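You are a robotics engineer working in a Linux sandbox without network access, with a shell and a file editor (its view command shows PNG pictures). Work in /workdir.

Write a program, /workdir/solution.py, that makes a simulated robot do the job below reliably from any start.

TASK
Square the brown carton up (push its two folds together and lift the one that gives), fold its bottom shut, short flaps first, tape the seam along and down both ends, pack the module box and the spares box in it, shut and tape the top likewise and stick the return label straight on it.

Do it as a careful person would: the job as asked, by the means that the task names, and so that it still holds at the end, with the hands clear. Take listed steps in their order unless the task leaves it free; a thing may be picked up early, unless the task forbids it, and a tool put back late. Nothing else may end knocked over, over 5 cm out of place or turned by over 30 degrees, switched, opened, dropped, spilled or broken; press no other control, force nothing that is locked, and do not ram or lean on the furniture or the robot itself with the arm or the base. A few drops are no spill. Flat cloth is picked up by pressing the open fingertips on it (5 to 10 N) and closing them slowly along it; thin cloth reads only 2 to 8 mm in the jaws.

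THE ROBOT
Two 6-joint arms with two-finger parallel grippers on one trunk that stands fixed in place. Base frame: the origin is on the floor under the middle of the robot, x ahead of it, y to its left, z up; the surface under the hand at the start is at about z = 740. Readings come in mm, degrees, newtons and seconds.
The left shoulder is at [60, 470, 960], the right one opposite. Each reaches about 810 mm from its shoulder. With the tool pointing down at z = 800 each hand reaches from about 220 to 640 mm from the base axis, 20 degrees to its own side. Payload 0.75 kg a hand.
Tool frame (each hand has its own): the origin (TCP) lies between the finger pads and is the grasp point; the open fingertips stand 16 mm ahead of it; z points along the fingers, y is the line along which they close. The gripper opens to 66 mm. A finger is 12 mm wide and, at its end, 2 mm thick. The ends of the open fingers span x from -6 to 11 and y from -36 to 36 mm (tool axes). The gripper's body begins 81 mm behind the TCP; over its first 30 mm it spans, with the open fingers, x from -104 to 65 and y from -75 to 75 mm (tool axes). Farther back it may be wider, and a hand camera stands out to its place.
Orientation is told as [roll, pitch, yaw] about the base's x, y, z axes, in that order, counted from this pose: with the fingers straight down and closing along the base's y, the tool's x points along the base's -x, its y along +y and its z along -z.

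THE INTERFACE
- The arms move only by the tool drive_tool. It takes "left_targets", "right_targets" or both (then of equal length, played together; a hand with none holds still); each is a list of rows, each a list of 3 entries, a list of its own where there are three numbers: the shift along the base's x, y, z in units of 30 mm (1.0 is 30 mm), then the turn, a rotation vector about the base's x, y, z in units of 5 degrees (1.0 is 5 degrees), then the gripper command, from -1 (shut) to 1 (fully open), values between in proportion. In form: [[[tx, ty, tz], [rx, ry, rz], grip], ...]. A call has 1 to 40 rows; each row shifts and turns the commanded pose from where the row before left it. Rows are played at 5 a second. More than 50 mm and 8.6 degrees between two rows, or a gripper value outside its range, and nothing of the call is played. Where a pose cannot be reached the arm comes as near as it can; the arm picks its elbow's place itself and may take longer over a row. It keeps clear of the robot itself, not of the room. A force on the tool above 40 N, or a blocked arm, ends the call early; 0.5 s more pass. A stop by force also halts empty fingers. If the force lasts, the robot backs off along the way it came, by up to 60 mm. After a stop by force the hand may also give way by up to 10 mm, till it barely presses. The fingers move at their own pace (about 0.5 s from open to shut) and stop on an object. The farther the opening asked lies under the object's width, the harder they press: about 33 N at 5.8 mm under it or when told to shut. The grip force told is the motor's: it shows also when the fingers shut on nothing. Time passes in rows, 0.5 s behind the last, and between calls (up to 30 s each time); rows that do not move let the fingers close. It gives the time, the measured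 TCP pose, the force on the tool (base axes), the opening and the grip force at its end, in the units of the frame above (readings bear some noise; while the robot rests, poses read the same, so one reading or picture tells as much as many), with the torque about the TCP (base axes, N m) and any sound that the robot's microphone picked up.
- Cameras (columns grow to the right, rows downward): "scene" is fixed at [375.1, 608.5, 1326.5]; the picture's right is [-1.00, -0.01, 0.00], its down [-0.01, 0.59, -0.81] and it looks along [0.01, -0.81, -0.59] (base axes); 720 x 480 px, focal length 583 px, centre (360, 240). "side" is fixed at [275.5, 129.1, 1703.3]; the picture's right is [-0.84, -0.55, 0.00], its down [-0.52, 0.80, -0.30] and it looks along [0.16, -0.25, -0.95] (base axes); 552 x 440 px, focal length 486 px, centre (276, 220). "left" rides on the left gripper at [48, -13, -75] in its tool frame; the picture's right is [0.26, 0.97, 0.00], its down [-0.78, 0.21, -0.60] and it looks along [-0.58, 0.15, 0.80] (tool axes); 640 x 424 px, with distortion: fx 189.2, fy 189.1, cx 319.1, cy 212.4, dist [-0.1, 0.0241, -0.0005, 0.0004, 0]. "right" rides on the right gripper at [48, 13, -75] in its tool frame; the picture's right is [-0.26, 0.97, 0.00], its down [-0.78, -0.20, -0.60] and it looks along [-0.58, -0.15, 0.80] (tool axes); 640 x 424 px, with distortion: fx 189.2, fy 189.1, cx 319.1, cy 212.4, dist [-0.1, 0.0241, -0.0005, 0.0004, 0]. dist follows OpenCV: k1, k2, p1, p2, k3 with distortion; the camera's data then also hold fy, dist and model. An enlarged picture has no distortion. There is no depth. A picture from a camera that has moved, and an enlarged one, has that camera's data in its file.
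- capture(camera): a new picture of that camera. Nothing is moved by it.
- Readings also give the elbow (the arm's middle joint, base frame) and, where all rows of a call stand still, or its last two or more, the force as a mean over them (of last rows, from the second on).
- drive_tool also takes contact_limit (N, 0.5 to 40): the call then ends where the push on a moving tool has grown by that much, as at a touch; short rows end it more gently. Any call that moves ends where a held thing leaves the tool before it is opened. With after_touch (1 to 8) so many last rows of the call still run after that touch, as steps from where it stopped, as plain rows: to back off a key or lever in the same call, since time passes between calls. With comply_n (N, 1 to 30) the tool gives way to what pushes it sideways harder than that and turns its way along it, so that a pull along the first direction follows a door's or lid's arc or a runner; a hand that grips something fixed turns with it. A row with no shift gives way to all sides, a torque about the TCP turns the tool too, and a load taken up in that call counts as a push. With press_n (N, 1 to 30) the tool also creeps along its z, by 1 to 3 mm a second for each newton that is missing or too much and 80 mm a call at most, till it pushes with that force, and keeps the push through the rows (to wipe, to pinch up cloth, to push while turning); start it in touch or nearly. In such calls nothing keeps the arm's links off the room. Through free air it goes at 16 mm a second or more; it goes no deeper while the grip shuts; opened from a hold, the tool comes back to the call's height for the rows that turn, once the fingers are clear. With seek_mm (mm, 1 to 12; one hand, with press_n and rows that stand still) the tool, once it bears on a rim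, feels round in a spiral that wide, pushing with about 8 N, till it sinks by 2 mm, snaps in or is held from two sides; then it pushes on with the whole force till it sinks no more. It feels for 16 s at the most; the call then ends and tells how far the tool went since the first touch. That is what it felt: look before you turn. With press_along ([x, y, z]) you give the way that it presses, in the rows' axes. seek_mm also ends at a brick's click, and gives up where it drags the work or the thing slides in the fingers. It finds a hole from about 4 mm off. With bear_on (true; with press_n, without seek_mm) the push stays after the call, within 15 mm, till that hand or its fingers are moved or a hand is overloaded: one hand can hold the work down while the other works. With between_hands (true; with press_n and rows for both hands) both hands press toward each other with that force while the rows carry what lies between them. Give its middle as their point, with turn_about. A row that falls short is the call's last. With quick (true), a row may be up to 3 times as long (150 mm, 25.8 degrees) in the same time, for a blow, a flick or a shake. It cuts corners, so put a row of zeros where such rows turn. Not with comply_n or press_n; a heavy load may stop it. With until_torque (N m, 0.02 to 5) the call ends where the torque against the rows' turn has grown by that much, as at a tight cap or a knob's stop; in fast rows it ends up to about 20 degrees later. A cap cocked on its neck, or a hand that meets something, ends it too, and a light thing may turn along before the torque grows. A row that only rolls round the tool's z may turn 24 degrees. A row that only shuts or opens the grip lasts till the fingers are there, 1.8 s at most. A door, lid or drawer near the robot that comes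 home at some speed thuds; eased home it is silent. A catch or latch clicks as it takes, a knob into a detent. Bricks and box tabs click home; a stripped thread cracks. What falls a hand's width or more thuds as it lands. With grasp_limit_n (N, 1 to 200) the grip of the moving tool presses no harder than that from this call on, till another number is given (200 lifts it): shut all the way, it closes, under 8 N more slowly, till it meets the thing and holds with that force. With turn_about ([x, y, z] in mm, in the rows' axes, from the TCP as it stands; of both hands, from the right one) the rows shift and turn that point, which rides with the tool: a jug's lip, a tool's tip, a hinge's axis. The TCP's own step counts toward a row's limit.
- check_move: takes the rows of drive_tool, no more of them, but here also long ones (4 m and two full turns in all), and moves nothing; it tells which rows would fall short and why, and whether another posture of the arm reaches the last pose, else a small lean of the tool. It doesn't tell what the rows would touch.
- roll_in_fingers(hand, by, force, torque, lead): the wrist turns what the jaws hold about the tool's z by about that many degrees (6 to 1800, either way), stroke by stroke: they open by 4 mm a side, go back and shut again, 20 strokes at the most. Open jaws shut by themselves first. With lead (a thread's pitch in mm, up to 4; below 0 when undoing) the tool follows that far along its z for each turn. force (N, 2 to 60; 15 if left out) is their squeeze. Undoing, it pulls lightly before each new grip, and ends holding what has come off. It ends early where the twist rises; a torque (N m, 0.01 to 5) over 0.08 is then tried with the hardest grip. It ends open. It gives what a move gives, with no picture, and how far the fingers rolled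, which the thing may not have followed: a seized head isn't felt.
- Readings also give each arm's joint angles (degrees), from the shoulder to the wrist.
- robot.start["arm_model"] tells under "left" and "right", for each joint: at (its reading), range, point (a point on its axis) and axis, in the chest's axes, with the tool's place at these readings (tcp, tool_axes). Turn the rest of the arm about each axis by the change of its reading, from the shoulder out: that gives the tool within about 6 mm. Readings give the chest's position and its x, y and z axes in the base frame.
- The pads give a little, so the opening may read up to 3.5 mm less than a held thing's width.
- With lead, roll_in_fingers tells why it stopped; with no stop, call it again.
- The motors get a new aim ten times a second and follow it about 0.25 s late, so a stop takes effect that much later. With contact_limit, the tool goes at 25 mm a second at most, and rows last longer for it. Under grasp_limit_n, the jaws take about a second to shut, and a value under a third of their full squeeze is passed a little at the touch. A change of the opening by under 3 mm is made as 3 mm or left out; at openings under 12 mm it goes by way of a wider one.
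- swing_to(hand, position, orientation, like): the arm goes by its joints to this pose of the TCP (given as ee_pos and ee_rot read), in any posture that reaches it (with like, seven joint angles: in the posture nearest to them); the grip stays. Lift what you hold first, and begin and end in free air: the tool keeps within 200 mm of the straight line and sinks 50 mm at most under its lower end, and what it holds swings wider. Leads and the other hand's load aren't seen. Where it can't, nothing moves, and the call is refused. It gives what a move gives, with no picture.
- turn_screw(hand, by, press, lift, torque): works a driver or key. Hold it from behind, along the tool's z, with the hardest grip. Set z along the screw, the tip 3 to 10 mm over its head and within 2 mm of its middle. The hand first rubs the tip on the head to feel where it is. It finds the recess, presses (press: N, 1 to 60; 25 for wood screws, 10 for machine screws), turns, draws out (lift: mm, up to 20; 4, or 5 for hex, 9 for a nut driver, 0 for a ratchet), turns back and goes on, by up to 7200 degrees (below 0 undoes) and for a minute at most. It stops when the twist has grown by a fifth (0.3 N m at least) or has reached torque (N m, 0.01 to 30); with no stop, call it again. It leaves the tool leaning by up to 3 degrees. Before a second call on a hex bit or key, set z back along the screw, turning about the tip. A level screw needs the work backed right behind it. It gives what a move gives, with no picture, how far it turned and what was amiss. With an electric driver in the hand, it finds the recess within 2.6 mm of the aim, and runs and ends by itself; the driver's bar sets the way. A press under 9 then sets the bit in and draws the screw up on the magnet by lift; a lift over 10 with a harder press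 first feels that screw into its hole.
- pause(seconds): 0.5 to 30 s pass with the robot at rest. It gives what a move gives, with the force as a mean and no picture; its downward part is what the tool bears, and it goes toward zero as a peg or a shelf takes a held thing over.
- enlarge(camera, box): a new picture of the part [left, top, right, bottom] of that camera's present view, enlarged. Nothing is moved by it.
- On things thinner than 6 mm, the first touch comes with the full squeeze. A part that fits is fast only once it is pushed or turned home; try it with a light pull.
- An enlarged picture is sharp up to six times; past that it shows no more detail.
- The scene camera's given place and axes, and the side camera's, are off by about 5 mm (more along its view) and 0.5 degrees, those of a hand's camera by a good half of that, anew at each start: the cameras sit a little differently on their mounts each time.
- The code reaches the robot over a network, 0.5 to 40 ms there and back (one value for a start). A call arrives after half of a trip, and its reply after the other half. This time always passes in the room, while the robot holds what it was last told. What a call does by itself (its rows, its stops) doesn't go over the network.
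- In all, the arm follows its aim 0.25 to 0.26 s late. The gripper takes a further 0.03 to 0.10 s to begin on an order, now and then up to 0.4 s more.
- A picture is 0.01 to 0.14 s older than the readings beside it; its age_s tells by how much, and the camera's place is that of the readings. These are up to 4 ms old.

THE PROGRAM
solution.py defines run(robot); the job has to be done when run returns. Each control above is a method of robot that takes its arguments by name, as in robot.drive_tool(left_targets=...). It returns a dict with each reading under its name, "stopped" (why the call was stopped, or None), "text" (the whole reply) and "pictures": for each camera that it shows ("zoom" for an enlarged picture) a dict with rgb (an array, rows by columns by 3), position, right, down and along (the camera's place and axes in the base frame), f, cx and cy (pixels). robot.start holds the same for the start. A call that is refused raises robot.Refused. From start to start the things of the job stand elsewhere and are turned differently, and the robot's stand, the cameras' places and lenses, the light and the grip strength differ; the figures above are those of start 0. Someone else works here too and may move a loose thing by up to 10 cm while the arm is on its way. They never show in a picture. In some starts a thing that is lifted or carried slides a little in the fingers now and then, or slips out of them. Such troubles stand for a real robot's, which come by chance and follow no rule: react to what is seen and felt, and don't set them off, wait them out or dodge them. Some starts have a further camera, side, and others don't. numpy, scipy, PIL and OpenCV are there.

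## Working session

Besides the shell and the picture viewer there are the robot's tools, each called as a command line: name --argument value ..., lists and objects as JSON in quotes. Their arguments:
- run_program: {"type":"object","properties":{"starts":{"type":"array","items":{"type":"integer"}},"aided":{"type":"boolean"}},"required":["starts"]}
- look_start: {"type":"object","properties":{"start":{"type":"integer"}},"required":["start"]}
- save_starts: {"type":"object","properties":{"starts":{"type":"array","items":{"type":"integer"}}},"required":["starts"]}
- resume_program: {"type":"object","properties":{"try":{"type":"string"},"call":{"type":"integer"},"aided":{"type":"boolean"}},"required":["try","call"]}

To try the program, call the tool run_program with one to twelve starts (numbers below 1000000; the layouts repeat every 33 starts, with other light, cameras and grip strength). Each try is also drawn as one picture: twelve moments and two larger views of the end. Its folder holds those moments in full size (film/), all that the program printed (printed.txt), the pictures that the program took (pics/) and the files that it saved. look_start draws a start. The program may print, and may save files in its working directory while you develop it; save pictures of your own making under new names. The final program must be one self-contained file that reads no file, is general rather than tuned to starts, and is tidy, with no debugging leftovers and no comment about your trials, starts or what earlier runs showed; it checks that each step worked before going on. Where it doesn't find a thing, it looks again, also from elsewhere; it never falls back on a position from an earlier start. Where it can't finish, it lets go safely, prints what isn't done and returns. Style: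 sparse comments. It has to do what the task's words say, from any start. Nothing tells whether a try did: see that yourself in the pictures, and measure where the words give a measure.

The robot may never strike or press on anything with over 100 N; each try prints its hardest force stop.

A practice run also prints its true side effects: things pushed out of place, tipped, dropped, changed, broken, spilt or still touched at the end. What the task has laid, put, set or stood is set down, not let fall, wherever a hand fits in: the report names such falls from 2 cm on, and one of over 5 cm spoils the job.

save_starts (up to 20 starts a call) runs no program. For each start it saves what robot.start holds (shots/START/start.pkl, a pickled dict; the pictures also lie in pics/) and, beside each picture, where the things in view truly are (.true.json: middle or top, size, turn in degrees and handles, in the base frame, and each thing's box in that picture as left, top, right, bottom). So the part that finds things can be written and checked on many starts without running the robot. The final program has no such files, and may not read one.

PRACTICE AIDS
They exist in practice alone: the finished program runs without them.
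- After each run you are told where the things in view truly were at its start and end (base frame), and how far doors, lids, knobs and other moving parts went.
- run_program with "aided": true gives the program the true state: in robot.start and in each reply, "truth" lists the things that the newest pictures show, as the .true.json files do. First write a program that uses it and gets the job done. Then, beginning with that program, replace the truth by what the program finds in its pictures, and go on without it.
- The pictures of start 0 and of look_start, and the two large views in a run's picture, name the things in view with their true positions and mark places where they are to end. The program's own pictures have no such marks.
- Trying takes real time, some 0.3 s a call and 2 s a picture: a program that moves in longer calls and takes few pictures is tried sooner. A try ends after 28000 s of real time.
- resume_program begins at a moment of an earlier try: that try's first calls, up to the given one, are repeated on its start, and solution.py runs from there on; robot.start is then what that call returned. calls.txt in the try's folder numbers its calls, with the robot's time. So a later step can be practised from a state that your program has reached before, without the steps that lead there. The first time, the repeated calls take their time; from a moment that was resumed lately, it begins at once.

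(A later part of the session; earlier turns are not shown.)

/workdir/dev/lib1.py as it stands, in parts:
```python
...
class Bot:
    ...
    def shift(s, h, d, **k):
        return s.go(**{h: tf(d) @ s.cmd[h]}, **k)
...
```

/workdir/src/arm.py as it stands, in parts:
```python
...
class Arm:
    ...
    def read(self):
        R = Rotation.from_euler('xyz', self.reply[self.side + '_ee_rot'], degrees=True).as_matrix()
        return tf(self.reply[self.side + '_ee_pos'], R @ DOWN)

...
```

View /tmp/o.png

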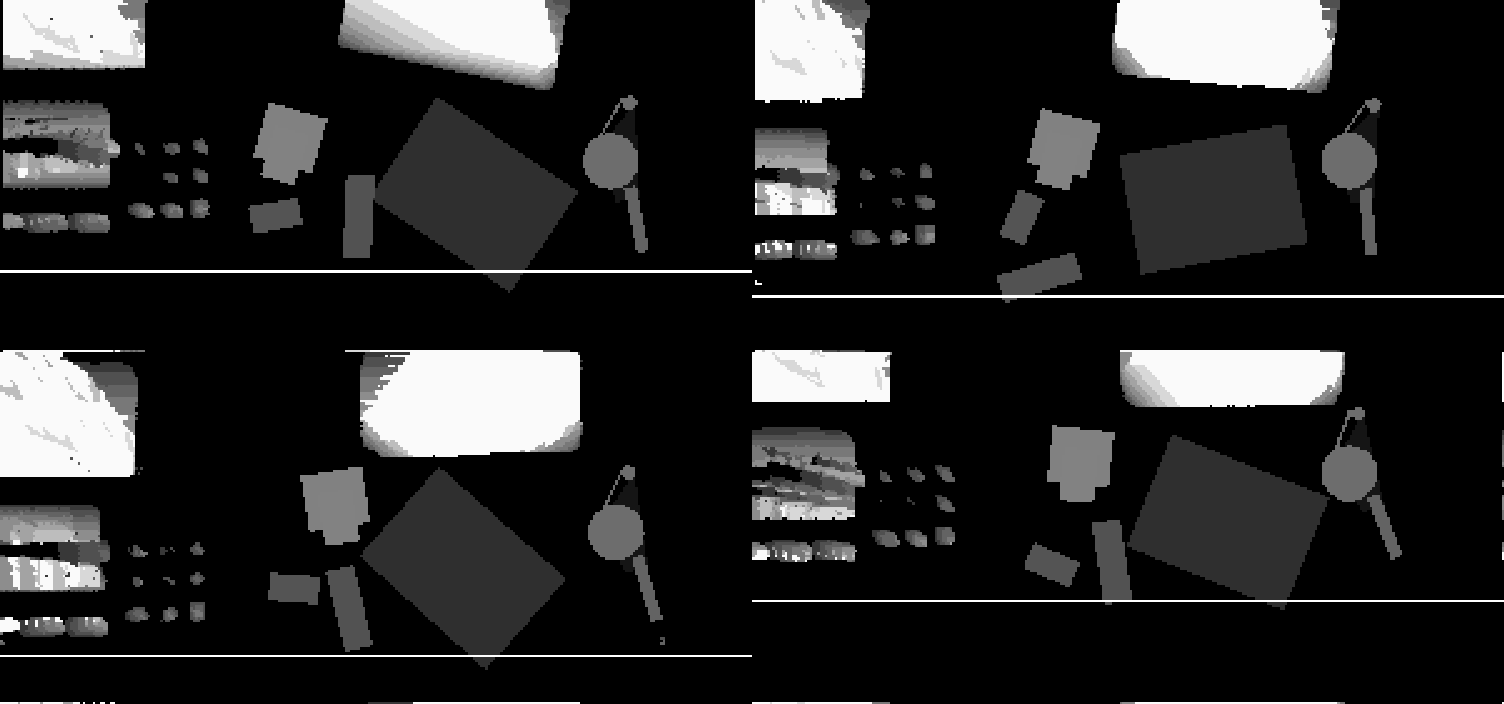

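```bash
cd /workdir; cat dev/dry3.py; cat /tmp/d1b.txt | tail -30; cat /tmp/f3.py; ps aux | grep python | head
```

```text
import sys
args = sys.argv[1:]; __name__ = 'x'
exec(open('/workdir/dev/dry2.py').read())
import io, contextlib
seed = int(args[0]); runs = open('/tmp/lay.txt').read().split()
for k in (map(int, args[1:]) if args[1:] else range(33)):
    r = runs[k]; rng = np.random.default_rng(1000 * seed + k)
    j = state(r, sorted(pickle.loads(s)[0] for s in pickle.load(open(rundir(r) + '/log.pkl', 'rb'))[1].values())[1])
    try: j2, V = survey_views(r); j.front, j.unknown = heights(V, j2.things())
    except Exception as e: pass
    d = A([5 if seed % 2 else -5, rng.choice([-5, 0, 5])]); df = d[0] + rng.choice([0, 5]) * np.sign(d[0])
    j.unknown = np.roll(j.unknown, tuple(d // 5), (0, 1)); j.front += df
    for t in j.things(): t.x = t.x + np.r_[d + rng.normal(0, 1.5, 2), rng.normal(0, 0.7)]
    j.away = []; j.attempt = 0; j.station = plan_station(j.room(j.carton, *j.boxes), j.front)
    f = io.StringIO()
    with contextlib.redirect_stdout(f): dry(j)
    L = f.getvalue().splitlines()
    print(k, d, df, j.station, 'carries', sum('carry' in l for l in L), 'drags', sum('drag' in l for l in L), [l.strip()[:60] for l in L if 'gap' in l], L[-1][:200], flush=True)
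18 [5 5] 10 [ 380. -170.  -46.] carries 0 drags 0 []   TROUBLE 1 there is no room to square the carton up square_up:147 make_room:139
19 [5 0] 5 [ 420. -170.  -46.] carries 0 drags 0 []   TROUBLE 1 there is no room to square the carton up square_up:147 make_room:139
20 [5 5] 10 [ 380. -170.  -46.] carries 0 drags 0 []   TROUBLE 1 there is no room to square the carton up square_up:147 make_room:139
exec(open('/workdir/dev/st.py').read())
ims = []
for k, d in thaw(open('/tmp/cases.pkl', 'rb').read()).items():
    j = object.__new__(Job); j.__dict__.update(d); room, flat, front, station = j.room(j.carton, *j.boxes), flat_carton(j.carton.x[:3]), j.front, j.station
    im = (np.clip(j.room().reliefs[..., 0] - BENCH, 0, 280) ** 0.5 * 15).astype(np.uint8); im[int((front - 100) / 5)] = 255
    ims.append(np.dstack([cv2.resize(im[::-1, ::-1], None, fx=2.5, fy=2.5, interpolation=0)] * 3))
    C0, slab, core = flat.pose(), cloud(flat.local, 15), cloud(block([69.5, 0, 6], [315, 218, 1]), 15)
    tubes = [Tube('lying', [0, 0, 0], a) for a in (22, 45, 90, 115, OVERBEND)]
    walls = np.vstack([cloud(t.faces(t.x), 20) - BENCH * EZ for t in tubes])
    parts = [low(hand_cloud(way), 130) for way in squaring(np.eye(4)).values()] + [low(np.vstack([slab, walls]), 130)]
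    X = np.vstack([flat.x, places(np.arange(300, 481, 10), np.arange(-220, 161, 10), np.arange(-110, -49, 5))])
    edge = np.minimum(spread_out(X, A([[-110, 0, 0], [255, 0, 0]]))[..., 0].min(1) - 30, X[:, 0] + 70 * cd(X[:, 2]) - 95) - front
    trunk = spread_out(X, low(walls[walls[:, 2] > 25], 95))[..., 0].min(1) - TRUNK[0] - 17
    keep = (edge > -25) & (trunk > -8); X, edge, trunk = X[keep], edge[keep], trunk[keep]
    clear = A([room(P).min() for x in np.array_split(X, 40) for P in spread_out(x, np.vstack(parts))])
    keep = clear >= 2; X, edge, trunk, clear = X[keep], edge[keep], trunk[keep], clear[keep]
    touching = room(at(C0, core)) == 0; rows = []
    print(k, front, len(X))
    for x, e, t, c in zip(X, edge, trunk, clear):
        C, tube = place(x), Tube('lying', x, 80); stages = [blend(C0, C, s) for s in np.linspace(0, 1, 9)]
        sp = spare(squaring(C))
        if sp < -1: continue
        hit = (room(A([at(T, core) for T in stages])) == 0)[:, ~touching].sum()
        way, path = standing(tube, station); carried = tube_cloud(tube, path)
        r = [e, 2 * t, c - 10, sp - 8, ease('right', way)[0] - 8, room(carried).min() - 10, room(hand_cloud(way, 66)).min() - 10]
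        rows.append([min(r), *x, hit, *r])
    rows.sort(reverse=True)
    for r in rows[:7]:
        ways = dragging(C0, place(r[1:4]), room); print(A(r).round(), [(round(ease(h, w)[0]), round(room(hand_cloud(w)).min())) for h, w in ways.items()])
sheet(ims, 2)
agent    25945  0.0  0.0   4320  2640 ?        S    22:15   0:00 grep python
```

```bash
cd /workdir; pkill -f dry3.py; python3 - <<'E'
s=open('dev/dry3.py').read()
s=s.replace("j.unknown = np.roll(j.unknown, tuple(d // 5), (0, 1)); j.front += df","from scipy import ndimage as _n; j.unknown = _n.shift(j.unknown, tuple(d // 5), order=0, mode='nearest'); j.front += df")
open('dev/dry3.py','w').write(s)
E
(python3 dev/dry3.py 1 0 3 6 > /tmp/e1.txt 2>&1 &); python3 dev/dry3.py 1 12 18 19 20 > /tmp/e2.txt 2>&1; sleep 5; cat /tmp/e1.txt /tmp/e2.txt
```

```text
0 [ 5 -5] 10 [ 430. -170.  -46.] carries 5 drags 1 []   ok 399
3 [ 5 -5] 5 [ 380. -170.  -46.] carries 5 drags 1 []   ok 387
6 [5 0] 5 [ 380. -170.  -46.] carries 4 drags 1 []   ok 377
12 [5 5] 5 [ 430. -170.  -46.] carries 6 drags 1 []   ok 411
18 [5 5] 10 [ 380. -170.  -46.] carries 2 drags 0 []   TROUBLE 1 the left arm cannot get there square_up:147 make_room:135 clear_away:112 park:104 carry:22 carry:63 grasp:18 approach:116 enter:181 route:172
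19 [5 0] 5 [ 420. -170.  -46.] carries 5 drags 1 []   ok 401
20 [5 5] 10 [ 380. -170.  -46.] carries 5 drags 1 []   ok 392
```

```bash
cd /workdir; (python3 dev/dry3.py 1 21 22 23 24 25 26 27 28 29 30 31 32 > /tmp/e1.txt 2>&1 &); cat src/arm.py
```

```text
# ---------------------------------------------------------------- moving the arms

HOME = {h: tool([400, -330 * SIGN[h], 990], 0) for h in HANDS}


class Arm:
    """One arm. `goal` is where the tool should truly be, `aim` is what the motors were told for that."""

    def __init__(self, side, reply):
        self.side, self.reply = side, reply
        self.camera, self.offset, self.foot = Camera(side), np.zeros(6), np.eye(4)
        self.bias, self.trim, self.way = np.zeros(6), np.zeros(6), np.zeros(6)
        self.push, self.point, self.load = np.zeros(3), TIP, (0, np.zeros(3))
        self.grip, self.adrift, self.outline = 1.0, False, OUTLINE
        self.q = self.joints()
        self.goal = self.pose()
        self.aim = tf(self.goal[:3, 3] + [1, 0, 7.5], DOWN)

    def read(self):
        R = Rotation.from_euler('xyz', self.reply[self.side + '_ee_rot'], degrees=True).as_matrix()
        return tf(self.reply[self.side + '_ee_pos'], R @ DOWN)

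    def joints(self):
        rough = np.delete(A(self.reply[self.side + '_joint angles'], float), 2)
        q = follow(self.side, self.read(), rough)
        return q if q is not None and np.abs(q - rough).max() < 0.5 else rough

    def reach(self, q): return self.foot @ fk(self.side, q)
    def pose(self): return self.reach(self.joints() + self.offset)
    def width(self): return self.reply[self.side + '_gripper_width']
    def force(self): return self.reply[self.side + '_contact_force']
    def gripping(self): return self.width() > 33 * (1 + self.grip) + 1
    def miss(self): return tip(self.pose()) - tip(self.goal)

    def bear(self, weight=0.0, points=np.zeros((0, 3))):
        """Allow for a held thing, given by points in the tool's frame."""
        self.load, self.outline = (weight, points.sum(0) / max(len(points), 1)), np.vstack([OUTLINE, points])

    def angles(self, T, near=None):
        q = follow(self.side, inv(self.foot) @ T, self.q if near is None else near)
        if q is None:
            raise Trouble(f'the {self.side} arm does not reach that far')
        return q

    def calibrate(self):
        self.q = self.q + self.camera.error[:6] - self.offset
        self.offset, self.foot = self.camera.error[:6].copy(), foot(self.side, self.camera.error)
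        self.goal = self.reach(self.q)

    def aim_for(self, q):
        ahead = lead(self.side, q, self.push, self.point, self.load) + FRICTION * self.way + self.bias + self.trim
        return fk(self.side, q - self.offset + ahead)

    def vet(self, way):
        q = self.q
        for T in way:
            q, last = self.angles(T, q), q
            if min((q - LIMITS[0]).min(), (LIMITS[1] - q).min()) < 0 or np.abs(q - last).max() > 45:
                raise Trouble(f'the {self.side} arm is at the end of a joint')

    def advance(self, T, push):
        q = self.angles(T)
        self.way = np.clip(self.way + (q - self.q) / 0.2, -1, 1)
        self.q, self.goal, self.push = q, T, push
        return self.aim_for(q)

    def relax(self):
        """Take the place where the tool is for its goal."""
        self.q = self.joints() + self.offset
        self.goal, self.push, self.way, self.trim = self.pose(), np.zeros(3), np.zeros(6), np.zeros(6)

    def restart(self):
        """Carry on from where a stopped call has left the arm."""
        self.relax()
        self.aim, self.adrift = self.aim_for(self.q), True

    def correct(self, gain):
        """Learn from the miss at rest in free air; returns what is left of it, joint by joint."""
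        e = self.angles(self.goal) - self.angles(self.pose())
        if self.adrift:
            self.aim, self.adrift = fk(self.side, self.angles(self.foot @ self.aim) - e), False
            return 0 * e
        if abs(self.q[4]) > 20:
            self.bias += gain * np.clip(e, -1, 1)
        return e


class Arms:
    def __init__(self, robot):
        self.robot, self.scene, self.heard = robot, Camera('scene'), ''
        self.arm = {h: Arm(h, robot.start) for h in HANDS}
        self.left, self.right = self.arm['left'], self.arm['right']

    def call(self, name, **args):
        try:
            reply = getattr(self.robot, name)(**args)
        except self.robot.Refused as why:
            raise Trouble(f'{name} was refused: {why}')
        if 'left_ee_pos' in reply:
            self.left.reply = self.right.reply = reply
        self.heard += str(reply.get('heard') or '')
        return reply

    def go(self, left=None, right=None, gl=None, gr=None, fl=None, fr=None, step=30.0, turn=6.0, rows=1, hold=0, **more):
        """Move through the poses given for each hand, with grips gl, gr, while the pushes change to fl, fr."""
        ways, pushes = {}, {}
        for arm, way, grip, push in zip((self.left, self.right), (left, right), (gl, gr), (fl, fr)):
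            if way is not None or grip is not None or push is not None:
                ways[arm] = [arm.goal] + (way if isinstance(way, list) else [arm.goal if way is None else way])
                pushes[arm] = arm.push, arm.push if push is None else A(push, float)
                arm.grip = arm.grip if grip is None else grip
        poses = []
        for i in range(max(map(len, ways.values())) - 1):
            legs = {arm: (way[min(i, len(way) - 1)], way[min(i + 1, len(way) - 1)]) for arm, way in ways.items()}
            n = max(max(rows, norm(b[:3, 3] - a[:3, 3]) / step, norm(turn_between(a, b)) / turn) for a, b in legs.values())
            n = int(np.ceil(n - 1e-6))
            poses += [{arm: blend(a, b, (j + 1) / n) for arm, (a, b) in legs.items()} for j in range(n)]
        steps = [{arm: (T, pushes[arm][0] + (pushes[arm][1] - pushes[arm][0]) * (i + 1) / len(poses))
                  for arm, T in row.items()} for i, row in enumerate(poses)]
        for arm in ways:
            arm.vet([row[arm] for row in poses])
        played = [r for row in steps + steps[-1:] * hold for r in self.rows(row)]
        for i in range(0, len(played), 40):
            targets = {arm.side + '_targets': [row[arm] for row in played[i:i + 40]] for arm in ways}
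            self.check(self.call('drive_tool', **targets, **more), ways)

    @staticmethod
    def rows(row):
        """A stretched arm goes slowly, as the drag in its joints reads as a great force."""
        moves, n = {}, 1
        for arm, (T, push) in row.items():
            q, aim = arm.q, arm.advance(T, push)
            d, r = aim[:3, 3] - arm.aim[:3, 3], turn_between(arm.aim, aim)
            haste = np.abs(arm.q - q)[:3].max() / np.interp(q[2], [50, 85], [1.5, 6])
            moves[arm], arm.aim, n = (d, r), aim, max(n, int(max(norm(d) / 49, norm(r) / 8.4, haste)) + 1)
        return [{arm: [(d / 30 / n).tolist(), (r / 5 / n).tolist(), float(arm.grip)] for arm, (d, r) in moves.items()}] * n

    def check(self, reply, arms):
        if reply['stopped']:
            self.left.restart()
            self.right.restart()
            raise Trouble(reply['stopped'])
        if 'out of reach' in reply['text']:
            far = max(norm(arm.miss()) for arm in arms) > 12
            for arm in arms:
                arm.restart()
            if far:
                raise Trouble('an arm fell short of its goal')
        for arm in arms:
            arm.q = follow(arm.side, inv(arm.foot) @ arm.goal, arm.joints() + arm.offset)

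    def move(self, h, way=None, grip=None, push=None, **more):
        self.go(**{h: way, 'g' + h[0]: grip, 'f' + h[0]: push}, **more)

    def hop(self, arm, q):
        """A short move by the joints, for where the wrist passes its singular posture."""
        arm.way = np.zeros(6)
        T = arm.aim_for(q)
        angles = Rotation.from_matrix(T[:3, :3] @ DOWN).as_euler('xyz', degrees=True)
        reply = self.call('swing_to', hand=arm.side, position=T[:3, 3].tolist(), orientation=angles.tolist(),
                          like=np.insert(q - arm.offset, 2, 0).tolist())
        arm.aim, arm.goal, arm.q = T, arm.reach(q), q
        self.check(reply, [arm])

    def route(self, h, way, floor):
        """Joint angles over all things, or above `floor`, to the start of the way, in the wrist posture that suits all of it."""
        arm = self.arm[h]
        way = [inv(arm.foot) @ T for T in way]
        spare, flip = ease(h, way)
        if spare < 1:
            raise Trouble(f'the {h} arm cannot get there')
        return swing(h, arm.q, ik(h, way[0], flip), self.room().floor if floor is None else lambda P: floor, arm.outline)

    def apart(self, **paths):
        """The gap between what the arms sweep on these routes; an arm without one stands still."""
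        return gap(*(arm_cloud(h, [*paths[h][::2], paths[h][-1]] if h in paths else [arm.q], arm.outline) for h, arm in self.arm.items()))

    def enter(self, floor=None, **ways):
        """Go to the start of each hand's way: together, one after the other, or with one hand making way first."""
        paths = {h: self.route(h, way, floor) for h, way in ways.items()}
        if len(paths) > 1 and self.apart(**paths) < 40:
            ends = {h: Q[-1:] for h, Q in paths.items()}
            gaps = {h: min(self.apart(**{h: paths[h]}), self.apart(**{**paths, h: ends[h]})) for h in HANDS}
            h = max(HANDS, key=gaps.get)
            if gaps[h] < min(35, self.apart() - 5, self.apart(**ends) - 5):
                home = {h: self.route(h, [HOME[h]], None) for h in HANDS}
                h = max(HANDS, key=lambda h: self.apart(**{h: home[h]}))
                self.travel({h: home[h]})
                h, floor = other(h), None
            for h in (h, other(h)):
                self.travel({h: self.route(h, ways[h], floor)})
        else:
            self.travel(paths)

    def travel(self, paths):
        rest = {}
        for h, Q in paths.items():
            arm = self.arm[h]
            arm.trim, arm.push = np.zeros(6), np.zeros(3)
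            if Q[0, 4] * Q[-1, 4] < 0 or np.abs(Q[:, 4]).min() < 4:
                near = np.flatnonzero(np.abs(Q[:, 4]) < 10)
                i, j = near[0], min(near[-1] + 1, len(Q) - 1)
                if i:
                    self.move(h, [arm.reach(q) for q in Q[:i]])
                self.hop(arm, Q[j])
                Q = Q[j:]
            rest[h] = [arm.reach(q) for q in Q]
        self.go(**rest, hold=1)
        for h in paths:
            self.arm[h].correct(0.15)

    def settle(self, *hands, within=1.2):
        """Trim the aim till the hands rest on their goals."""
        for _ in range(3):
            off = [arm for arm in map(self.arm.get, hands)
                   if max(norm(arm.miss()), norm(turn_between(arm.goal, arm.pose()))) > within]
            if not off:
                return
            for arm in off:
                e = np.clip(arm.correct(0), -3, 3)
                turning = np.abs(e) > 0.12
                arm.trim += e * np.where(turning & (e * arm.way < 0), 0.5, 1)
                arm.way = np.where(turning, np.sign(e), arm.way)
            self.go(**{arm.side: arm.goal for arm in off}, hold=1)

    def feel(self, h):
        """Lower the fingertips till they bear on something; returns their height there."""
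        arm = self.arm[h]
        free, friction = arm.miss()[2], arm.force()[2]
        for _ in range(12 if free < 10 else 0):
            self.move(h, up(arm.goal, -1.5), hold=1)
            if arm.miss()[2] > free + (1.6 if arm.force()[2] > friction + 3 else 3):
                return tip(arm.pose())[2]
        raise Trouble(f'the {h} hand does not find the bench')

    def listen(self):
        """The sounds since the last time of listening."""
        heard, self.heard = self.heard, ''
        return heard

    def look(self, h):
        picture, arm = self.call('capture', camera=h)['pictures'][h], self.arm.get(h)
        return View(picture, arm.camera, arm.joints(), arm.read()) if arm else View(picture, self.scene)
```

```bash
cd /workdir; cat src/job.py
```

```text
# ---------------------------------------------------------------- the job

SLACK = np.zeros(3)


def part(ways, i, j=None): return {h: way[i:j] for h, way in ways.items()}


class Job(Watcher):
    def __init__(self, robot):
        super().__init__(robot)
        self.label, self.held, self.hold = held_label(), None, None
        self.fold_height, self.homes, self.rolled = 0.0, {}, False

    def grasp(self, h, thing, plan, width, idle=None, **limit):
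        """Shut the fingers on a thing; the way that plan() gives comes down to the grasp in its third pose."""
        arm, way = self.arm[h], self.approach(thing, lambda: {h: plan()}, idle)[h]
        self.move(h, way[1], hold=1)
        self.settle(h, within=2)
        self.confirm(thing)
        self.move(h, way[2], step=8, hold=1)
        if norm(arm.miss()) > 7:
            raise Trouble(f'the fingers do not get down round the {thing.name}')
        self.move(h, grip=-1, rows=6, **limit)
        if abs(arm.width() - width) > 4:
            raise Trouble(f'the {thing.name} is not between the fingers')
        return way

    def lift(self, h, thing, way, weight):
        self.held = h, thing, way[:3]
        self.away.append(thing)
        self.arm[h].bear(weight, at(inv(way[2]) @ thing.pose(), cloud(thing.local, 40)))
        self.move(h, way[1::-1], step=12, hold=1)

    def set_down(self, T):
        h, thing, _ = self.held
        arm = self.arm[h]
        self.move(h, up(T, 18), step=15)
        arm.bear()
        self.move(h, T, step=5, hold=1)
        if not arm.gripping() or arm.miss()[2] > 12:
            raise Trouble(f'the {thing.name} does not come down in its place')
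        self.move(h, grip=min(1, arm.width() / 33 - 0.15), rows=4, grasp_limit_n=200)
        self.held = None
        self.away.remove(thing)
        self.move(h, up(T, 60), step=15)

    def put_back(self):
        h, _, way = self.held
        self.enter(**{h: way, other(h): [HOME[other(h)]]})
        self.set_down(way[2])

    def carry(self, h, thing, Q, target=None):
        """Bring a box to the pose Q, which rides with the thing `target` if there is one."""
        def plan():
            found = plan_carry(h, thing, Q, self.room(thing))
            if not found:
                raise Trouble(f'the {thing.name} is out of reach')
            return found

        self.move(h, grip=1)
        way = self.grasp(h, thing, plan, thing.size[1] - 1, other(h), grasp_limit_n=18)
        self.lift(h, thing, way, 1.5)
        grip = inv(way[2]) @ thing.pose()
        Q = way[5] @ grip
        self.move(h, way[3:5], step=20, hold=1)
        if target:
            Q = inv(target.pose()) @ Q
            self.locate(target, self.looks())
            Q = target.pose() @ Q
        T = Q @ inv(self.in_hand(h, thing, grip, *HANDS))
        self.move(h, up(T, max(way[4][2, 3] - T[2, 3], 30)))
        self.settle(h, within=2)
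        self.set_down(T)
        thing.x = A([*Q[:2, 3], yaw_of(Q)])
        self.move(h, up(T, max(way[4][2, 3] - T[2, 3], 60)))

    def draw_out(self, thing):
        room = self.room(thing)
        h, Q = plan_drawing(thing, room, self.front)
        self.move(h, grip=-1)
        way = self.approach(thing, lambda: {h: drawing(h, thing, Q, room)}, other(h))[h]
        self.move(h, way[1], step=15)
        self.move(h, way[2], step=5)
        self.move(h, push=-5 * EZ, rows=2, hold=1)
        self.move(h, way[3], push=2 * unit(tip(way[3]) - tip(way[2])) - 5 * EZ, step=8, hold=1)
        self.move(h, [up(way[3], 15), way[4]], push=SLACK, step=15)
        thing.x = np.r_[Q[:2, 3], thing.x[2]]
        self.find(thing)

    def park(self, thing, keep_out, goal=None):
        def plan(*without): return plan_parking(thing, self.room(*without), keep_out, self.front, goal)

        if not graspable(thing, thing.pose(), self.room(thing), self.attempt):
            self.draw_out(thing)
        found = plan(thing)
        if not found and goal is not None and (crowded := plan(*self.boxes)):
            self.clear_away([at(crowded[1], cloud(block([0, 0, 20], [190, 120, 10]), 15))])
            found = plan(thing)
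        if not found:
            raise Trouble(f'there is no place for the {thing.name}')
        h, Q = found
        self.carry(h, thing, Q)
        self.find(thing)

    def clear_away(self, clouds, later=()):
        """Set the boxes aside that lie in the way of these clouds of points."""
        zone = Room(footprint(*clouds), [])
        for thing in self.boxes:
            if thing not in self.away and zone(at(thing.pose(), cloud(thing.local, 10))).min() < 12:
                self.park(thing, footprint(*clouds, *later))

    def drag(self, x):
        high = 140 * sd(self.wall_angle() - 1.5)
        self.go(gl=-1, gr=-1)
        ways = self.approach(self.carton, lambda: dragging(self.carton.pose(), place(x), self.room(self.carton), high))
        self.go(**{h: up(way[1], 14) for h, way in ways.items()}, step=15)
        self.go(**part(ways, 1, 2), step=6)
        self.go(fl=-5 * EZ, fr=-5 * EZ, rows=2, hold=1)
        ways = {h: [up(T, self.arm[h].miss()[2]) for T in way[1:-1]] for h, way in ways.items()}
        self.go(**part(ways, 0, 1), **{'f' + h[0]: 2.5 * unit(tip(way[-1]) - tip(way[-2])) - 5 * EZ for h, way in ways.items()}, rows=2)
        self.go(**part(ways, 1), step=12, hold=1)
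        self.go(**{h: up(arm.pose(), 60 + high) for h, arm in self.arm.items()}, fl=SLACK, fr=SLACK)
        self.carton = flat_carton(x)
        self.review()

    def make_room(self):
        for slack in (0, 2, 4, 6, 8):
            room, flat = self.room(self.carton, *self.boxes), flat_carton(self.carton.x[:3])
            plan = plan_squaring(flat, self.boxes, room, self.front, self.station, slack)
            if plan:
                x, clouds = plan
                tube = Tube('inverted', self.station, 90, [90] * 4)
                self.clear_away(clouds, flip_clouds(tube, *plan_flip(tube, room, self.front)))
                if (x == flat.x).all():
                    return
                self.drag(x)
        raise Trouble('there is no room to square the carton up')

    def wall_angle(self): return 1.5 if self.carton.state == 'flat' else self.carton.x[3]

    def square_up(self):
        if self.wall_angle() > 78 - self.attempt:
            return
        if self.wall_angle() < 15 or spare(squaring(self.carton.pose())) < 2:
            self.make_room()
        carton, planned, a = self.carton, self.carton.x, self.wall_angle()
        self.go(gl=-1, gr=-1)
        self.approach(carton, lambda: squaring(carton.pose()))
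        if norm(carton.x[:3] - planned[:3]) > 25:
            raise Trouble('the carton has moved')
        L, R = self.touch_folds(a)
        self.lift_fold(L, R, self.push_folds(R, a))
        self.carton = Tube('lying', carton.x, 85)
        self.review()
        if self.wall_angle() <= 77 - self.attempt:
            self.fold_height = max(self.fold_height - 1.5, -3)
            raise Trouble('the walls do not stand square')

    def touch_folds(self, a):
        """Set a fingertip against each fold; returns the carton's pose as each hand feels it."""
        C = self.carton.pose()
        self.go(left=at_left_fold(C, -110, 28), right=at_right_fold(C, 254, 22))
        self.settle(*HANDS)
        self.confirm(self.carton)
        self.go(left=at_left_fold(C, -109, 5), right=at_right_fold(C, 254, 5), step=4, hold=1)
        L = up(C, self.feel('left') - BENCH - 1.5)
        self.go(left=at_left_fold(L, -109, 1), fl=-8 * EZ)
        R = up(C, self.feel('right') - BENCH + self.fold_height) @ tf([-8, 0, 0])

        def before_fold(d): return tf(d * C[:3, 0]) @ lifting(R, a)

        self.go(right=[before_fold(19), before_fold(16)], step=4 + a / 4, hold=1)
        self.settle('right', within=0.8)
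        self.go(right=before_fold(11), step=3, hold=1)
        R = up(R, np.clip(-self.right.miss()[2], -3, 3))
        self.go(right=before_fold(0), step=4, hold=1)
        return L, R

    def push_folds(self, R, a):
        """Raise the right fold a little and push till it gives; returns the angle of the walls then."""
        def span(): return norm(tip(self.left.pose()) - tip(self.right.pose()))

        ex, b = R[:3, 0], min(a + 22, 90)
        self.go(fl=7 * ex - 8 * EZ, fr=10 * closing(R, a), rows=6, hold=1)
        before = span()
        self.go(right=arc(R, a, b), fr=10 * closing(R, b), step=5, hold=1)
        for force in (14, 18, 22, 26):
            if span() > before - 5:
                self.go(fl=0.75 * force * ex - 8 * EZ, fr=force * closing(R, b), rows=3, hold=1)
        if span() > before - 5:
            self.go(right=lifting(R, a), fl=SLACK, fr=SLACK, step=8)
            self.fold_height = min(self.fold_height + 1.5, 3)
            raise Trouble('the folds do not give')
        return b

    def lift_fold(self, L, R, a):
        """From the upright on, the left hand is in the way, and the right one holds the carton by pressing down."""
        ex, b = R[:3, 0], min(a + 15, 92)
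        self.go(right=arc(R, a, b), fr=11 * closing(R, b), fl=7 * ex - 8 * EZ, step=8)
        self.go(right=arc(R, b, 95), fr=9 * closing(R, 95), fl=6 * ex - 8 * EZ, step=10, hold=1)
        self.go(fr=-6 * ex - 18 * EZ, rows=3, hold=1)
        self.go(left=squaring(L)['left'][3:], fl=SLACK)
        self.go(right=arc(R, 95, OVERBEND), fr=-16 * EZ, step=8, hold=2)
        for force in (20, 24, 28):
            if tip(self.right.pose())[2] > at(R, right_fold(OVERBEND))[2] + 4:
                self.go(fr=-force * EZ, rows=2, hold=2)
        self.go(right=arc(R, OVERBEND, 115), fr=SLACK, step=10)
        self.go(right=arc(up(R, 2), 115, 88), step=10)
        self.go(right=up(self.right.goal, 12), step=4)
        self.go(right=tf(50 * ex + 60 * EZ) @ self.right.goal)

    def stand(self):
        tube, arm = self.carton, self.right
        if tube.state == 'lying':
            self.clear_away([tube_cloud(tube, standing(tube, self.station)[1])])
            self.go(gr=1)
            way = self.approach(tube, lambda: {'right': standing(tube, self.station)[0]}, 'left')['right']
            self.go(right=way[1], step=15)
            self.settle('right')
            self.confirm(tube)
            self.go(right=way[2:4], step=12, hold=1)
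            self.pinch('right')
            arm.bear(1.1, at(inv(way[3]), [tube.middle()[:3, 3]]))
            self.go(right=way[4:-2], step=15, hold=1)
            arm.bear()
            self.go(right=way[-2], step=5, hold=1)
            self.go(gr=-0.3, rows=4)
            self.go(right=way[-1], step=15)
            self.carton = Tube('inverted', landing(self.station), tube.x[3])
            self.find(self.carton)
        self.slide()

    def measure(self):
        if not self.locate(self.carton, self.looks()) and not self.attempt:
            raise Trouble('the carton is not where it should be')
        return self.carton.rim()

    def fold_short_flaps(self):
        """The right hand stays on both of them."""
        tube = self.carton

        def ways():
            U = tube.rim()
            return {'left': [up(short_left(U, -15), 70), short_left(U, -15), short_left(U, 105)],
                    'right': [up(short_right(U, -12), 50), short_right(U, -12), on_both_short(U)]}

        self.go(gl=-0.33, gr=1)
        way = self.approach(tube, ways)
        self.confirm(tube)
        self.go(**part(way, 1, 2))
        U = tube.rim()
        ex = U[:3, 0]
        self.go(left=short_left(U, 0), right=short_right(U, 0), step=8)
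        self.go(left=short_left(U, 15), right=short_right(U, 15), fl=4 * ex, fr=-4 * ex, step=5)
        self.go(left=[short_left(U, a) for a in range(30, 106, 15)], right=[short_right(U, a) for a in range(30, 106, 15)],
                fl=-5 * EZ, fr=-4 * EZ, step=10)
        self.go(right=on_both_short(U), step=6, hold=1)
        self.go(left=[short_left(U, 60), up(short_left(U, -15), 45)], fl=SLACK, fr=-10 * EZ, hold=1)
        tube.x[[3, 5, 7]] = 89, 100, 100
        if not self.locate(tube, self.looks()) or tube.x[3] < 80:
            tube.x[[3, 5, 7]] = 70, 0, 0
            raise Trouble('the short flaps have not gone in')

    def take_long_flap(self):
        """A twist bends the left flap over the short ones without pushing the carton away, and frees the right hand."""
        tube = self.carton
        U = tube.rim()
        way = creasing(U, min(tube.x[6], 57))
        self.enter(U[2, 3] + 20, left=way)
        self.go(gl=0.1 if tube.x[6] < 35 else -0.15, rows=2)
        self.go(left=way[1], step=15, hold=1)
        self.pinch('left')
        self.go(left=way[2:8], fl=-5 * EZ, turn=4, hold=1)
        if self.right.push.any():
            self.go(right=up(self.right.goal, 110), fr=SLACK, step=15)
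        self.go(left=way[8:], turn=4, hold=1)
        tube.x[5:] = 90, 57, 90

    def fold_long_flap(self, h):
        """The push is straight down, unless the other hand holds the carton."""
        tube, side, press = self.carton, -SIGN[h], self.arm[other(h)].push

        def on(a): return long_flap(tube.rim(), h, side, a)

        a = min(tube.x[5 + side], 75)
        self.move(h, grip=-1)
        self.enter(tube.rim()[2, 3] + 20, **{h: [back(on(a - 15), 65), on(a - 15), on(90)]})
        inward, a = -side * self.measure()[:3, 1] * press.any(), min(tube.x[5 + side], 75)
        self.move(h, on(a - 15))
        self.move(h, on(a), step=8)
        for b in (b for b in (-10, 15, 35, 52, 72, 90) if b > a + 5):
            force = min(1 + (b - a) / 4, 5 + b / 10) if b < 90 else 18
            self.move(h, on(b), push=force * (cd(b) * inward - sd(b) * EZ), step=6, hold=b // 90,
                      **{'f' + other(h)[0]: press - 0.7 * force * cd(b) * inward})
            if b > 70 and self.arm[h].miss()[2] > 8:
                raise Trouble('a long flap does not go down')
        if self.arm[h].miss()[2] < -9:
            raise Trouble('the hand has slipped off a long flap')
        tube.x[5 + side] = 90

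    def fold_long_flaps(self):
        """The left hand stays on both of them."""
        tube = self.carton
        self.fold_long_flap('right')
        if self.left.gripping():
            self.go(fl=SLACK)
            self.unpinch('left', grip=-0.35)
            self.go(left=up(self.left.goal, 45))
            tube.x[6] = 40
        self.fold_long_flap('left')
        U = tube.rim()
        one = self.left.goal
        self.go(left=up(one, 7), fl=SLACK, step=4)
        for share in (0.33, 0.67, 1):
            self.go(left=up(blend(one, on_both_long(U), share), 7), gl=2 * share - 1, step=8)
        self.go(left=on_both_long(U), fl=-14 * EZ, step=3, hold=1)
        self.go(right=up(self.right.goal, 100), fr=SLACK)
        tube.x[3:] = 90
        self.stand_by('right', tube)
        self.carton = self.likeliest(self.looks(), [tube, *variants(tube)]) or tube
        if min(self.carton.x[[4, 6]]) < 75 or self.left.miss()[2] > 10:
            raise Trouble('a long flap stands open')

    def shove_gun(self, x):
        self.go(gr=0.5)
        way = self.grasp('right', self.gun, lambda: shoving_gun(self.gun.pose(), place(x), self.room(self.gun)), 21)
        self.go(right=way[3], step=8, turn=2, hold=1)
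        self.gun.x = x
        self.go(gr=0.5, rows=4)
        self.go(right=way[4], step=15)

    def take_gun(self):
        """A gun that lies too near the trunk or the carton is slid away first."""
        gun = self.gun

        def plan():
            if gun_ease(gun.x, self.carton) < 1 or not self.left.push.any():
                raise Trouble('the tape gun is hard to reach while the flaps are held')
            return reaching_gun(gun.pose())

        if gun_ease(gun.x, self.carton) < 4:
            self.shove_gun(plan_gun(gun, self.homes.setdefault(gun.name, gun.x), self.carton, self.room(gun)))
        self.go(gr=0.5)
        self.lift('right', gun, self.grasp('right', gun, plan, 21), 4.5)

    def return_gun(self):
        """If the gun was slid away or has slipped from the hand, it goes back to its place."""
        gun = self.gun
        for _ in range(3 * (gun.name in self.homes)):
            self.find(gun)
            off = gun.x - self.homes[gun.name]
            if norm(off[:2]) > 25 or abs(wrap(off[2])) > 12:
                self.shove_gun(self.homes[gun.name])
            else:
                break

    def roll_on_end(self, inward, *poses):
        """Press the roller on an end wall at each pose, harder till tape is heard to run; returns the sounds at each."""
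        force, sounds = 8, []
        for T in poses:
            for force in range(force, 13, 2):
                self.go(right=T, fr=force * inward, fl=-0.7 * force * inward - 16 * EZ, rows=3, step=6, hold=1)
                if 'rip' in self.heard:
                    break
            sounds.append(self.listen())
        return sounds

    def tape(self):
        """Roll the tape up one end, along the seam and down the other end; tells whether it was heard to run so."""
        U = self.carton.rim()
        grip = self.in_hand('right', self.gun, inv(gun_grip()), 'right')

        def T(*p): return rolling(U, *p) @ inv(grip)
        def aside(z): return U @ tool([-70, 55, z], -50, 45)

        self.enter(right=taping(U, grip))
        grip = self.in_hand('right', self.gun, grip, *HANDS, 'scene')
        if self.gun.match < 0.5 and self.attempt < 2:
            raise Trouble('the tape gun has turned in the fingers')
        ex, self.right.point = U[:3, 0], at(grip, ROLLER + [0, 0, 29])
        self.go(right=T(132, -37, 35))
        self.settle('right')
        self.listen()
        self.go(right=T(115, -37, 35), step=5)
        _, near = self.roll_on_end(-ex, T(115, -37, 37), T(115, -4, 37))
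        self.go(right=T(114, 22, 30), fr=SLACK, fl=-14 * EZ, step=4)
        self.go(right=[T(92, 22, 22), T(90, 12, 20)], step=6)
        self.go(fr=-7 * EZ, rows=3, hold=1)
        self.go(right=T(25, 12, 10), fr=-2 * ex - 7 * EZ, step=8, hold=1)
        self.go(left=up(self.left.goal, 30), fl=SLACK, step=10)
        self.go(left=aside(35), gl=0)
        self.go(left=aside(3.5), step=8)
        self.go(fl=-16 * EZ, rows=3, hold=1)
        self.go(right=[T(-50, 12, -20), T(-90, 12, -44)], step=8, hold=1)
        self.go(right=[T(-112, 15, -50), T(-124, 3, -55)], fr=SLACK, fl=-3 * ex - 16 * EZ, step=5, hold=1)
        along, high = self.listen(), np.clip(self.right.miss()[2], -3, 7)
        for out, top, end in ((-125, -17, -43), (-131, -26, -48)):  # close under the rim the gun may catch
            self.go(right=T(out, top - high, -66), fr=SLACK, fl=-3 * ex - 16 * EZ, step=5, hold=1)
            corner, far = self.roll_on_end(ex, T(-115, top - high, -66), T(-115, end - high, -66))
            along += corner
            if far:
                break
        self.go(right=T(-140, end - high, -58), fr=SLACK, step=8)
        self.right.point = TIP
        self.go(right=[T(-140, 50, -25), T(0, 70, 0)], step=20)
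        return 'rip' in near and along.count('rip') > 6 and far.startswith('rip') and 'snap' not in near + along

    def ends_taped(self):
        """Look at each end wall; None stands for one that is not to be seen."""
        U = self.carton.rim()
        sights = ([eye(at(U, [104, 0, -20]), far, yaw_of(U) + aside, 45)] for aside in (145, 135, 125) for far in (300, 260))
        self.enter(right=easiest('right', sights, 12, self.room()))
        views = self.looks()
        return [tape_shows(views, U, end) for end in (1, -1)]

    def shut(self):
        if max(self.carton.x[[4, 6]]) < 75:
            self.slide()
            if self.carton.x[3] < 80:
                self.bend(132, 0)
                self.slide()
            if max(self.carton.x[[4, 6]]) < 41:
                self.fold_short_flaps()
            self.take_long_flap()
        self.fold_long_flaps()

    def seal(self):
        if not self.rolled:
            self.shut()
            self.take_gun()
            self.rolled = self.tape()
            self.go(left=up(self.left.goal, 15), fl=SLACK, step=5)
            self.go(left=back(up(self.left.goal, 15), 70))
            self.put_back()
        whole, self.rolled = self.rolled, False
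        self.review()
        if min(self.carton.x[[4, 6]]) < 78:
            raise Trouble('the tape does not hold the flaps')
        self.carton = Tube(self.carton.state, self.carton.x, 90, [90] * 4, taped=True)
        seen = self.ends_taped()
        if not (whole and False not in seen or self.attempt > 2 and (whole or all(seen))):
            raise Trouble('the tape has not run from end to end')

    def turn_over(self):
        tube = self.carton
        if tube.state == 'upright':
            return
        x, sense = plan_flip(tube, self.room(tube, *self.boxes), self.front)
        self.clear_away(flip_clouds(tube, x, sense))
        self.go(gl=1, gr=1)
        ways = self.approach(tube, lambda: flipping(tube.x, x, sense)[0])
        path = flipping(tube.x, x, sense)[1]

        def squeeze(i, force=7): return {'f' + h[0]: -SIGN[h] * force * path[i][:3, :3] @ DIAGONAL for h in HANDS}

        self.go(**part(ways, 1, 2))
        self.settle(*HANDS)
        self.confirm(tube)
        self.go(**part(ways, 2, 3), step=6)
        self.go(**squeeze(0), rows=4, hold=1)
        self.go(**part(ways, 3, 5), step=15)
        self.go(**part(ways, 5, 14), **squeeze(11))
        self.go(**part(ways, 14, -3), **squeeze(-1), hold=1)
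        self.go(**part(ways, -3, -2), step=6, hold=1)
        self.carton = Tube('upright', x)
        self.go(**squeeze(0, 0), rows=3)
        self.go(**part(ways, -2, -1), step=10)
        self.go(**part(ways, -1))
        self.find(self.carton)

    def pinch(self, *hands):
        self.go(**{'g' + h[0]: -1 for h in hands}, rows=4)
        if not all(1 < self.arm[h].width() < 6 for h in hands):
            raise Trouble('the card is not between the fingers')

    def unpinch(self, *hands, grip=0.1):
        self.go(**{'g' + h[0]: grip for h in hands}, rows=3)
        self.go(**{h: back(self.arm[h].goal, 60) for h in hands})

    def slide(self):
        """Draw the open carton to the station, if it is not there."""
        tube = self.carton
        for i in range(3):
            tube.face(self.station[2])
            wide = max(tube.x[[4, 6]]) < 35
            shift, turn = (32, 12) if not wide else (12, 6) if self.attempt else (20, 9)
            off = tube.x[:3] - self.station
            if norm(off[:2]) < shift and abs(off[2]) < turn and (i or in_tape_reach(tube)):
                return
            self.clear_away([tube_cloud(tube, [tube.middle(), tube.middle([*self.station, 90])])])
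            h = max(HANDS, key=lambda h: min(spare(sliding(tube, self.station, h)), 10) + (h == 'right') * (3 if wide else -3))
            self.move(h, grip=0.2 if wide else -0.1)
            way = self.approach(tube, lambda: sliding(tube, self.station, h), other(h))[h]
            self.move(h, way[1], step=15, hold=1)
            self.pinch(h)
            self.move(h, way[2:], step=20, hold=1)
            tube.x[:3] = self.station
            self.unpinch(h, grip=0.1 if wide else -0.35)
            self.find(tube)
        raise Trouble('the carton does not come along')

    def bend(self, walls, flaps):
        """Bend the walls or the long flaps to these angles, and let them spring back."""
        tube = self.carton
        self.go(gl=0.2, gr=0.2)
        ways = self.approach(tube, lambda: bending(tube, walls, flaps))
        self.go(**part(ways, 1, 2), step=15, hold=1)
        self.pinch(*HANDS)
        self.go(**part(ways, 2), hold=1)
        self.go(**{h: way[-2:-5:-1] for h, way in ways.items()})
        tube.x[[3, 4, 6]] = min(walls, 90), 0.45 * flaps, 0.45 * flaps
        self.unpinch(*HANDS)
        self.find(tube)

    def open_up(self):
        self.slide()
        self.bend(90, -60)
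        self.slide()

    def pack(self, thing):
        tube = self.carton
        Q = up(tube.pose(), 7 + sum(t.size[2] for t in self.boxes if t in self.away))
        self.find(thing)
        if (np.abs(at(inv(Q), thing.pose()[:3, 3]))[:2] > [100, 70]).any():
            if not plan_carry('right', thing, Q, self.room(thing), margin=min(3 * self.attempt, 6)):
                self.park(thing, 0 * self.unknown, Q)
            self.carry('right', thing, Q, tube)
        self.away.append(thing)

    def peel(self):
        feeder = self.feeder
        self.find(feeder)
        hold = label_hold(up(feeder.pose(), 75), label_place(self.carton.rim()))
        self.go(gl=-0.2)
        way = self.approach(feeder, lambda: {'left': peeling(up(feeder.pose(), 75), hold)}, 'right')['left']
        self.go(left=way[1])
        self.settle('left')
        self.confirm(feeder)
        self.go(left=way[2], step=8, hold=1)
        self.go(gl=-1, rows=4)
        self.go(left=way[3], step=4, hold=1)
        self.go(left=way[4], step=6, hold=1)
        self.go(left=way[5], step=15, hold=1)
        paper = at(feeder.pose(), np.insert(border(0, (50, 84)), 2, 75, axis=1))[None]
        if np.median([(v.shows(paper) @ colours('white', 'grey')).mean() for v in self.looks()]) > 0.7:
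            raise Trouble('the label has stayed on the feeder')
        self.hold = hold

    def pat(self, Q, *places):
        self.go(gr=0.1)
        self.enter(Q[2, 3], right=[over_label(Q, places[0], 60), over_label(Q, places[-1], 0)])
        for y in places:
            self.go(right=over_label(Q, y, 15), step=15)
            self.go(right=over_label(Q, y, 3), step=6)
            self.go(fr=-6 * EZ, rows=2, hold=1)
            self.go(right=up(self.right.goal, 12), fr=SLACK)

    def lay_label(self):
        tube, hold, grip = self.carton, self.hold, label_grip(self.hold)
        self.left.bear(0, at(grip, cloud(self.label.local, 30)))
        way = self.approach(tube, lambda: {'left': laying(label_place(tube.rim()), hold)}, 'right')['left']
        self.left.bear()
        Q = label_place(tube.rim())
        self.go(left=way[0], rows=3)
        slip = grip @ inv(self.in_hand('left', self.label, grip, 'right', 'scene'))
        self.go(left=up(way[1], 14) @ slip)
        self.settle('left')
        self.go(left=[T @ slip for T in way[1:]], step=4, hold=1)
        self.pat(Q, 40, 15)
        self.hold = None
        self.go(left=on_label(Q, -35, 14, hold, 62) @ slip, gl=-0.6, rows=4)
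        self.go(left=on_label(Q, -70, 14, hold, 62) @ slip, step=5, hold=1)
        self.go(left=on_label(Q, -120, 80, hold, 62))

    def stick(self):
        tube = self.carton
        if self.hold:
            self.lay_label()
        Q = label_place(tube.rim())
        self.pat(Q, -10, -30, -44)
        self.go(right=over_label(Q, -44, 90))
        self.find(tube)
        label = stuck_label(Q[2, 3] + 0.5 - BENCH, [*Q[:2, 3], yaw_of(Q)])
        if not self.locate(label, self.looks(), 80):
            raise Trouble('the label is not to be seen on the carton')
        if abs(wrap(label.x[2] - tube.x[2], 90)) > 6:
            print('Not done: the label is not straight')

    def let_go(self):
        """Release what is pinched, draw the hands back, and put back what has been taken up."""
        keep = self.held[0] if self.held else 'left' if self.hold else None
        pressing = [h for h, arm in self.arm.items() if arm.goal[2, 2] < -0.6 and not arm.gripping()]
        for h, arm in self.arm.items():
            arm.relax()
            arm.point = TIP
            if h != keep or self.held and not arm.gripping():
                arm.bear()
            if h != keep and arm.gripping():
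                self.move(h, grip=min(1, arm.width() / 33 - 0.3), rows=3, grasp_limit_n=200)
        for h, arm in self.arm.items():
            with suppress(Trouble):
                away = EZ if h in pressing else np.maximum(-arm.goal[:3, 2], [-1, -1, 0.5])
                self.move(h, tf(50 * away) @ arm.goal, step=12, hold=1)
        if self.held and self.arm[keep].gripping():
            self.put_back()
        elif self.held:
            lost, self.held = self.held[1], None
            self.homes.setdefault(lost.name, lost.x)
            self.away.remove(lost)
            self.move(keep, grip=1, grasp_limit_n=200)
            self.find(lost)

    def steps(self):
        return [('finding the things', self.survey), ('squaring the carton up', self.square_up), ('standing it on end', self.stand),
                ('shutting and taping its bottom', self.seal), ('turning it over', self.turn_over), ('spreading its flaps', self.open_up),
                *((f'packing the {thing.name}', lambda thing=thing: self.pack(thing)) for thing in self.boxes),
                ('shutting and taping its top', self.seal), ('peeling the label off', self.peel), ('sticking it on', self.stick),
                ('putting the tape gun back', self.return_gun)]


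def run(robot):
    job = Job(robot)
    steps = job.steps()
    for i, (what, step) in enumerate(steps):
        for job.attempt in range(8):
            try:
                if job.attempt:
                    job.let_go()
                if job.attempt and i:
                    job.review()
                step()
                break
            except Trouble as why:
                print(f'Trouble with {what}: {why}')
        else:
            with suppress(Trouble):
                job.let_go()
            print('Not done:', ', '.join(what for what, _ in steps[i:]))
            return
```

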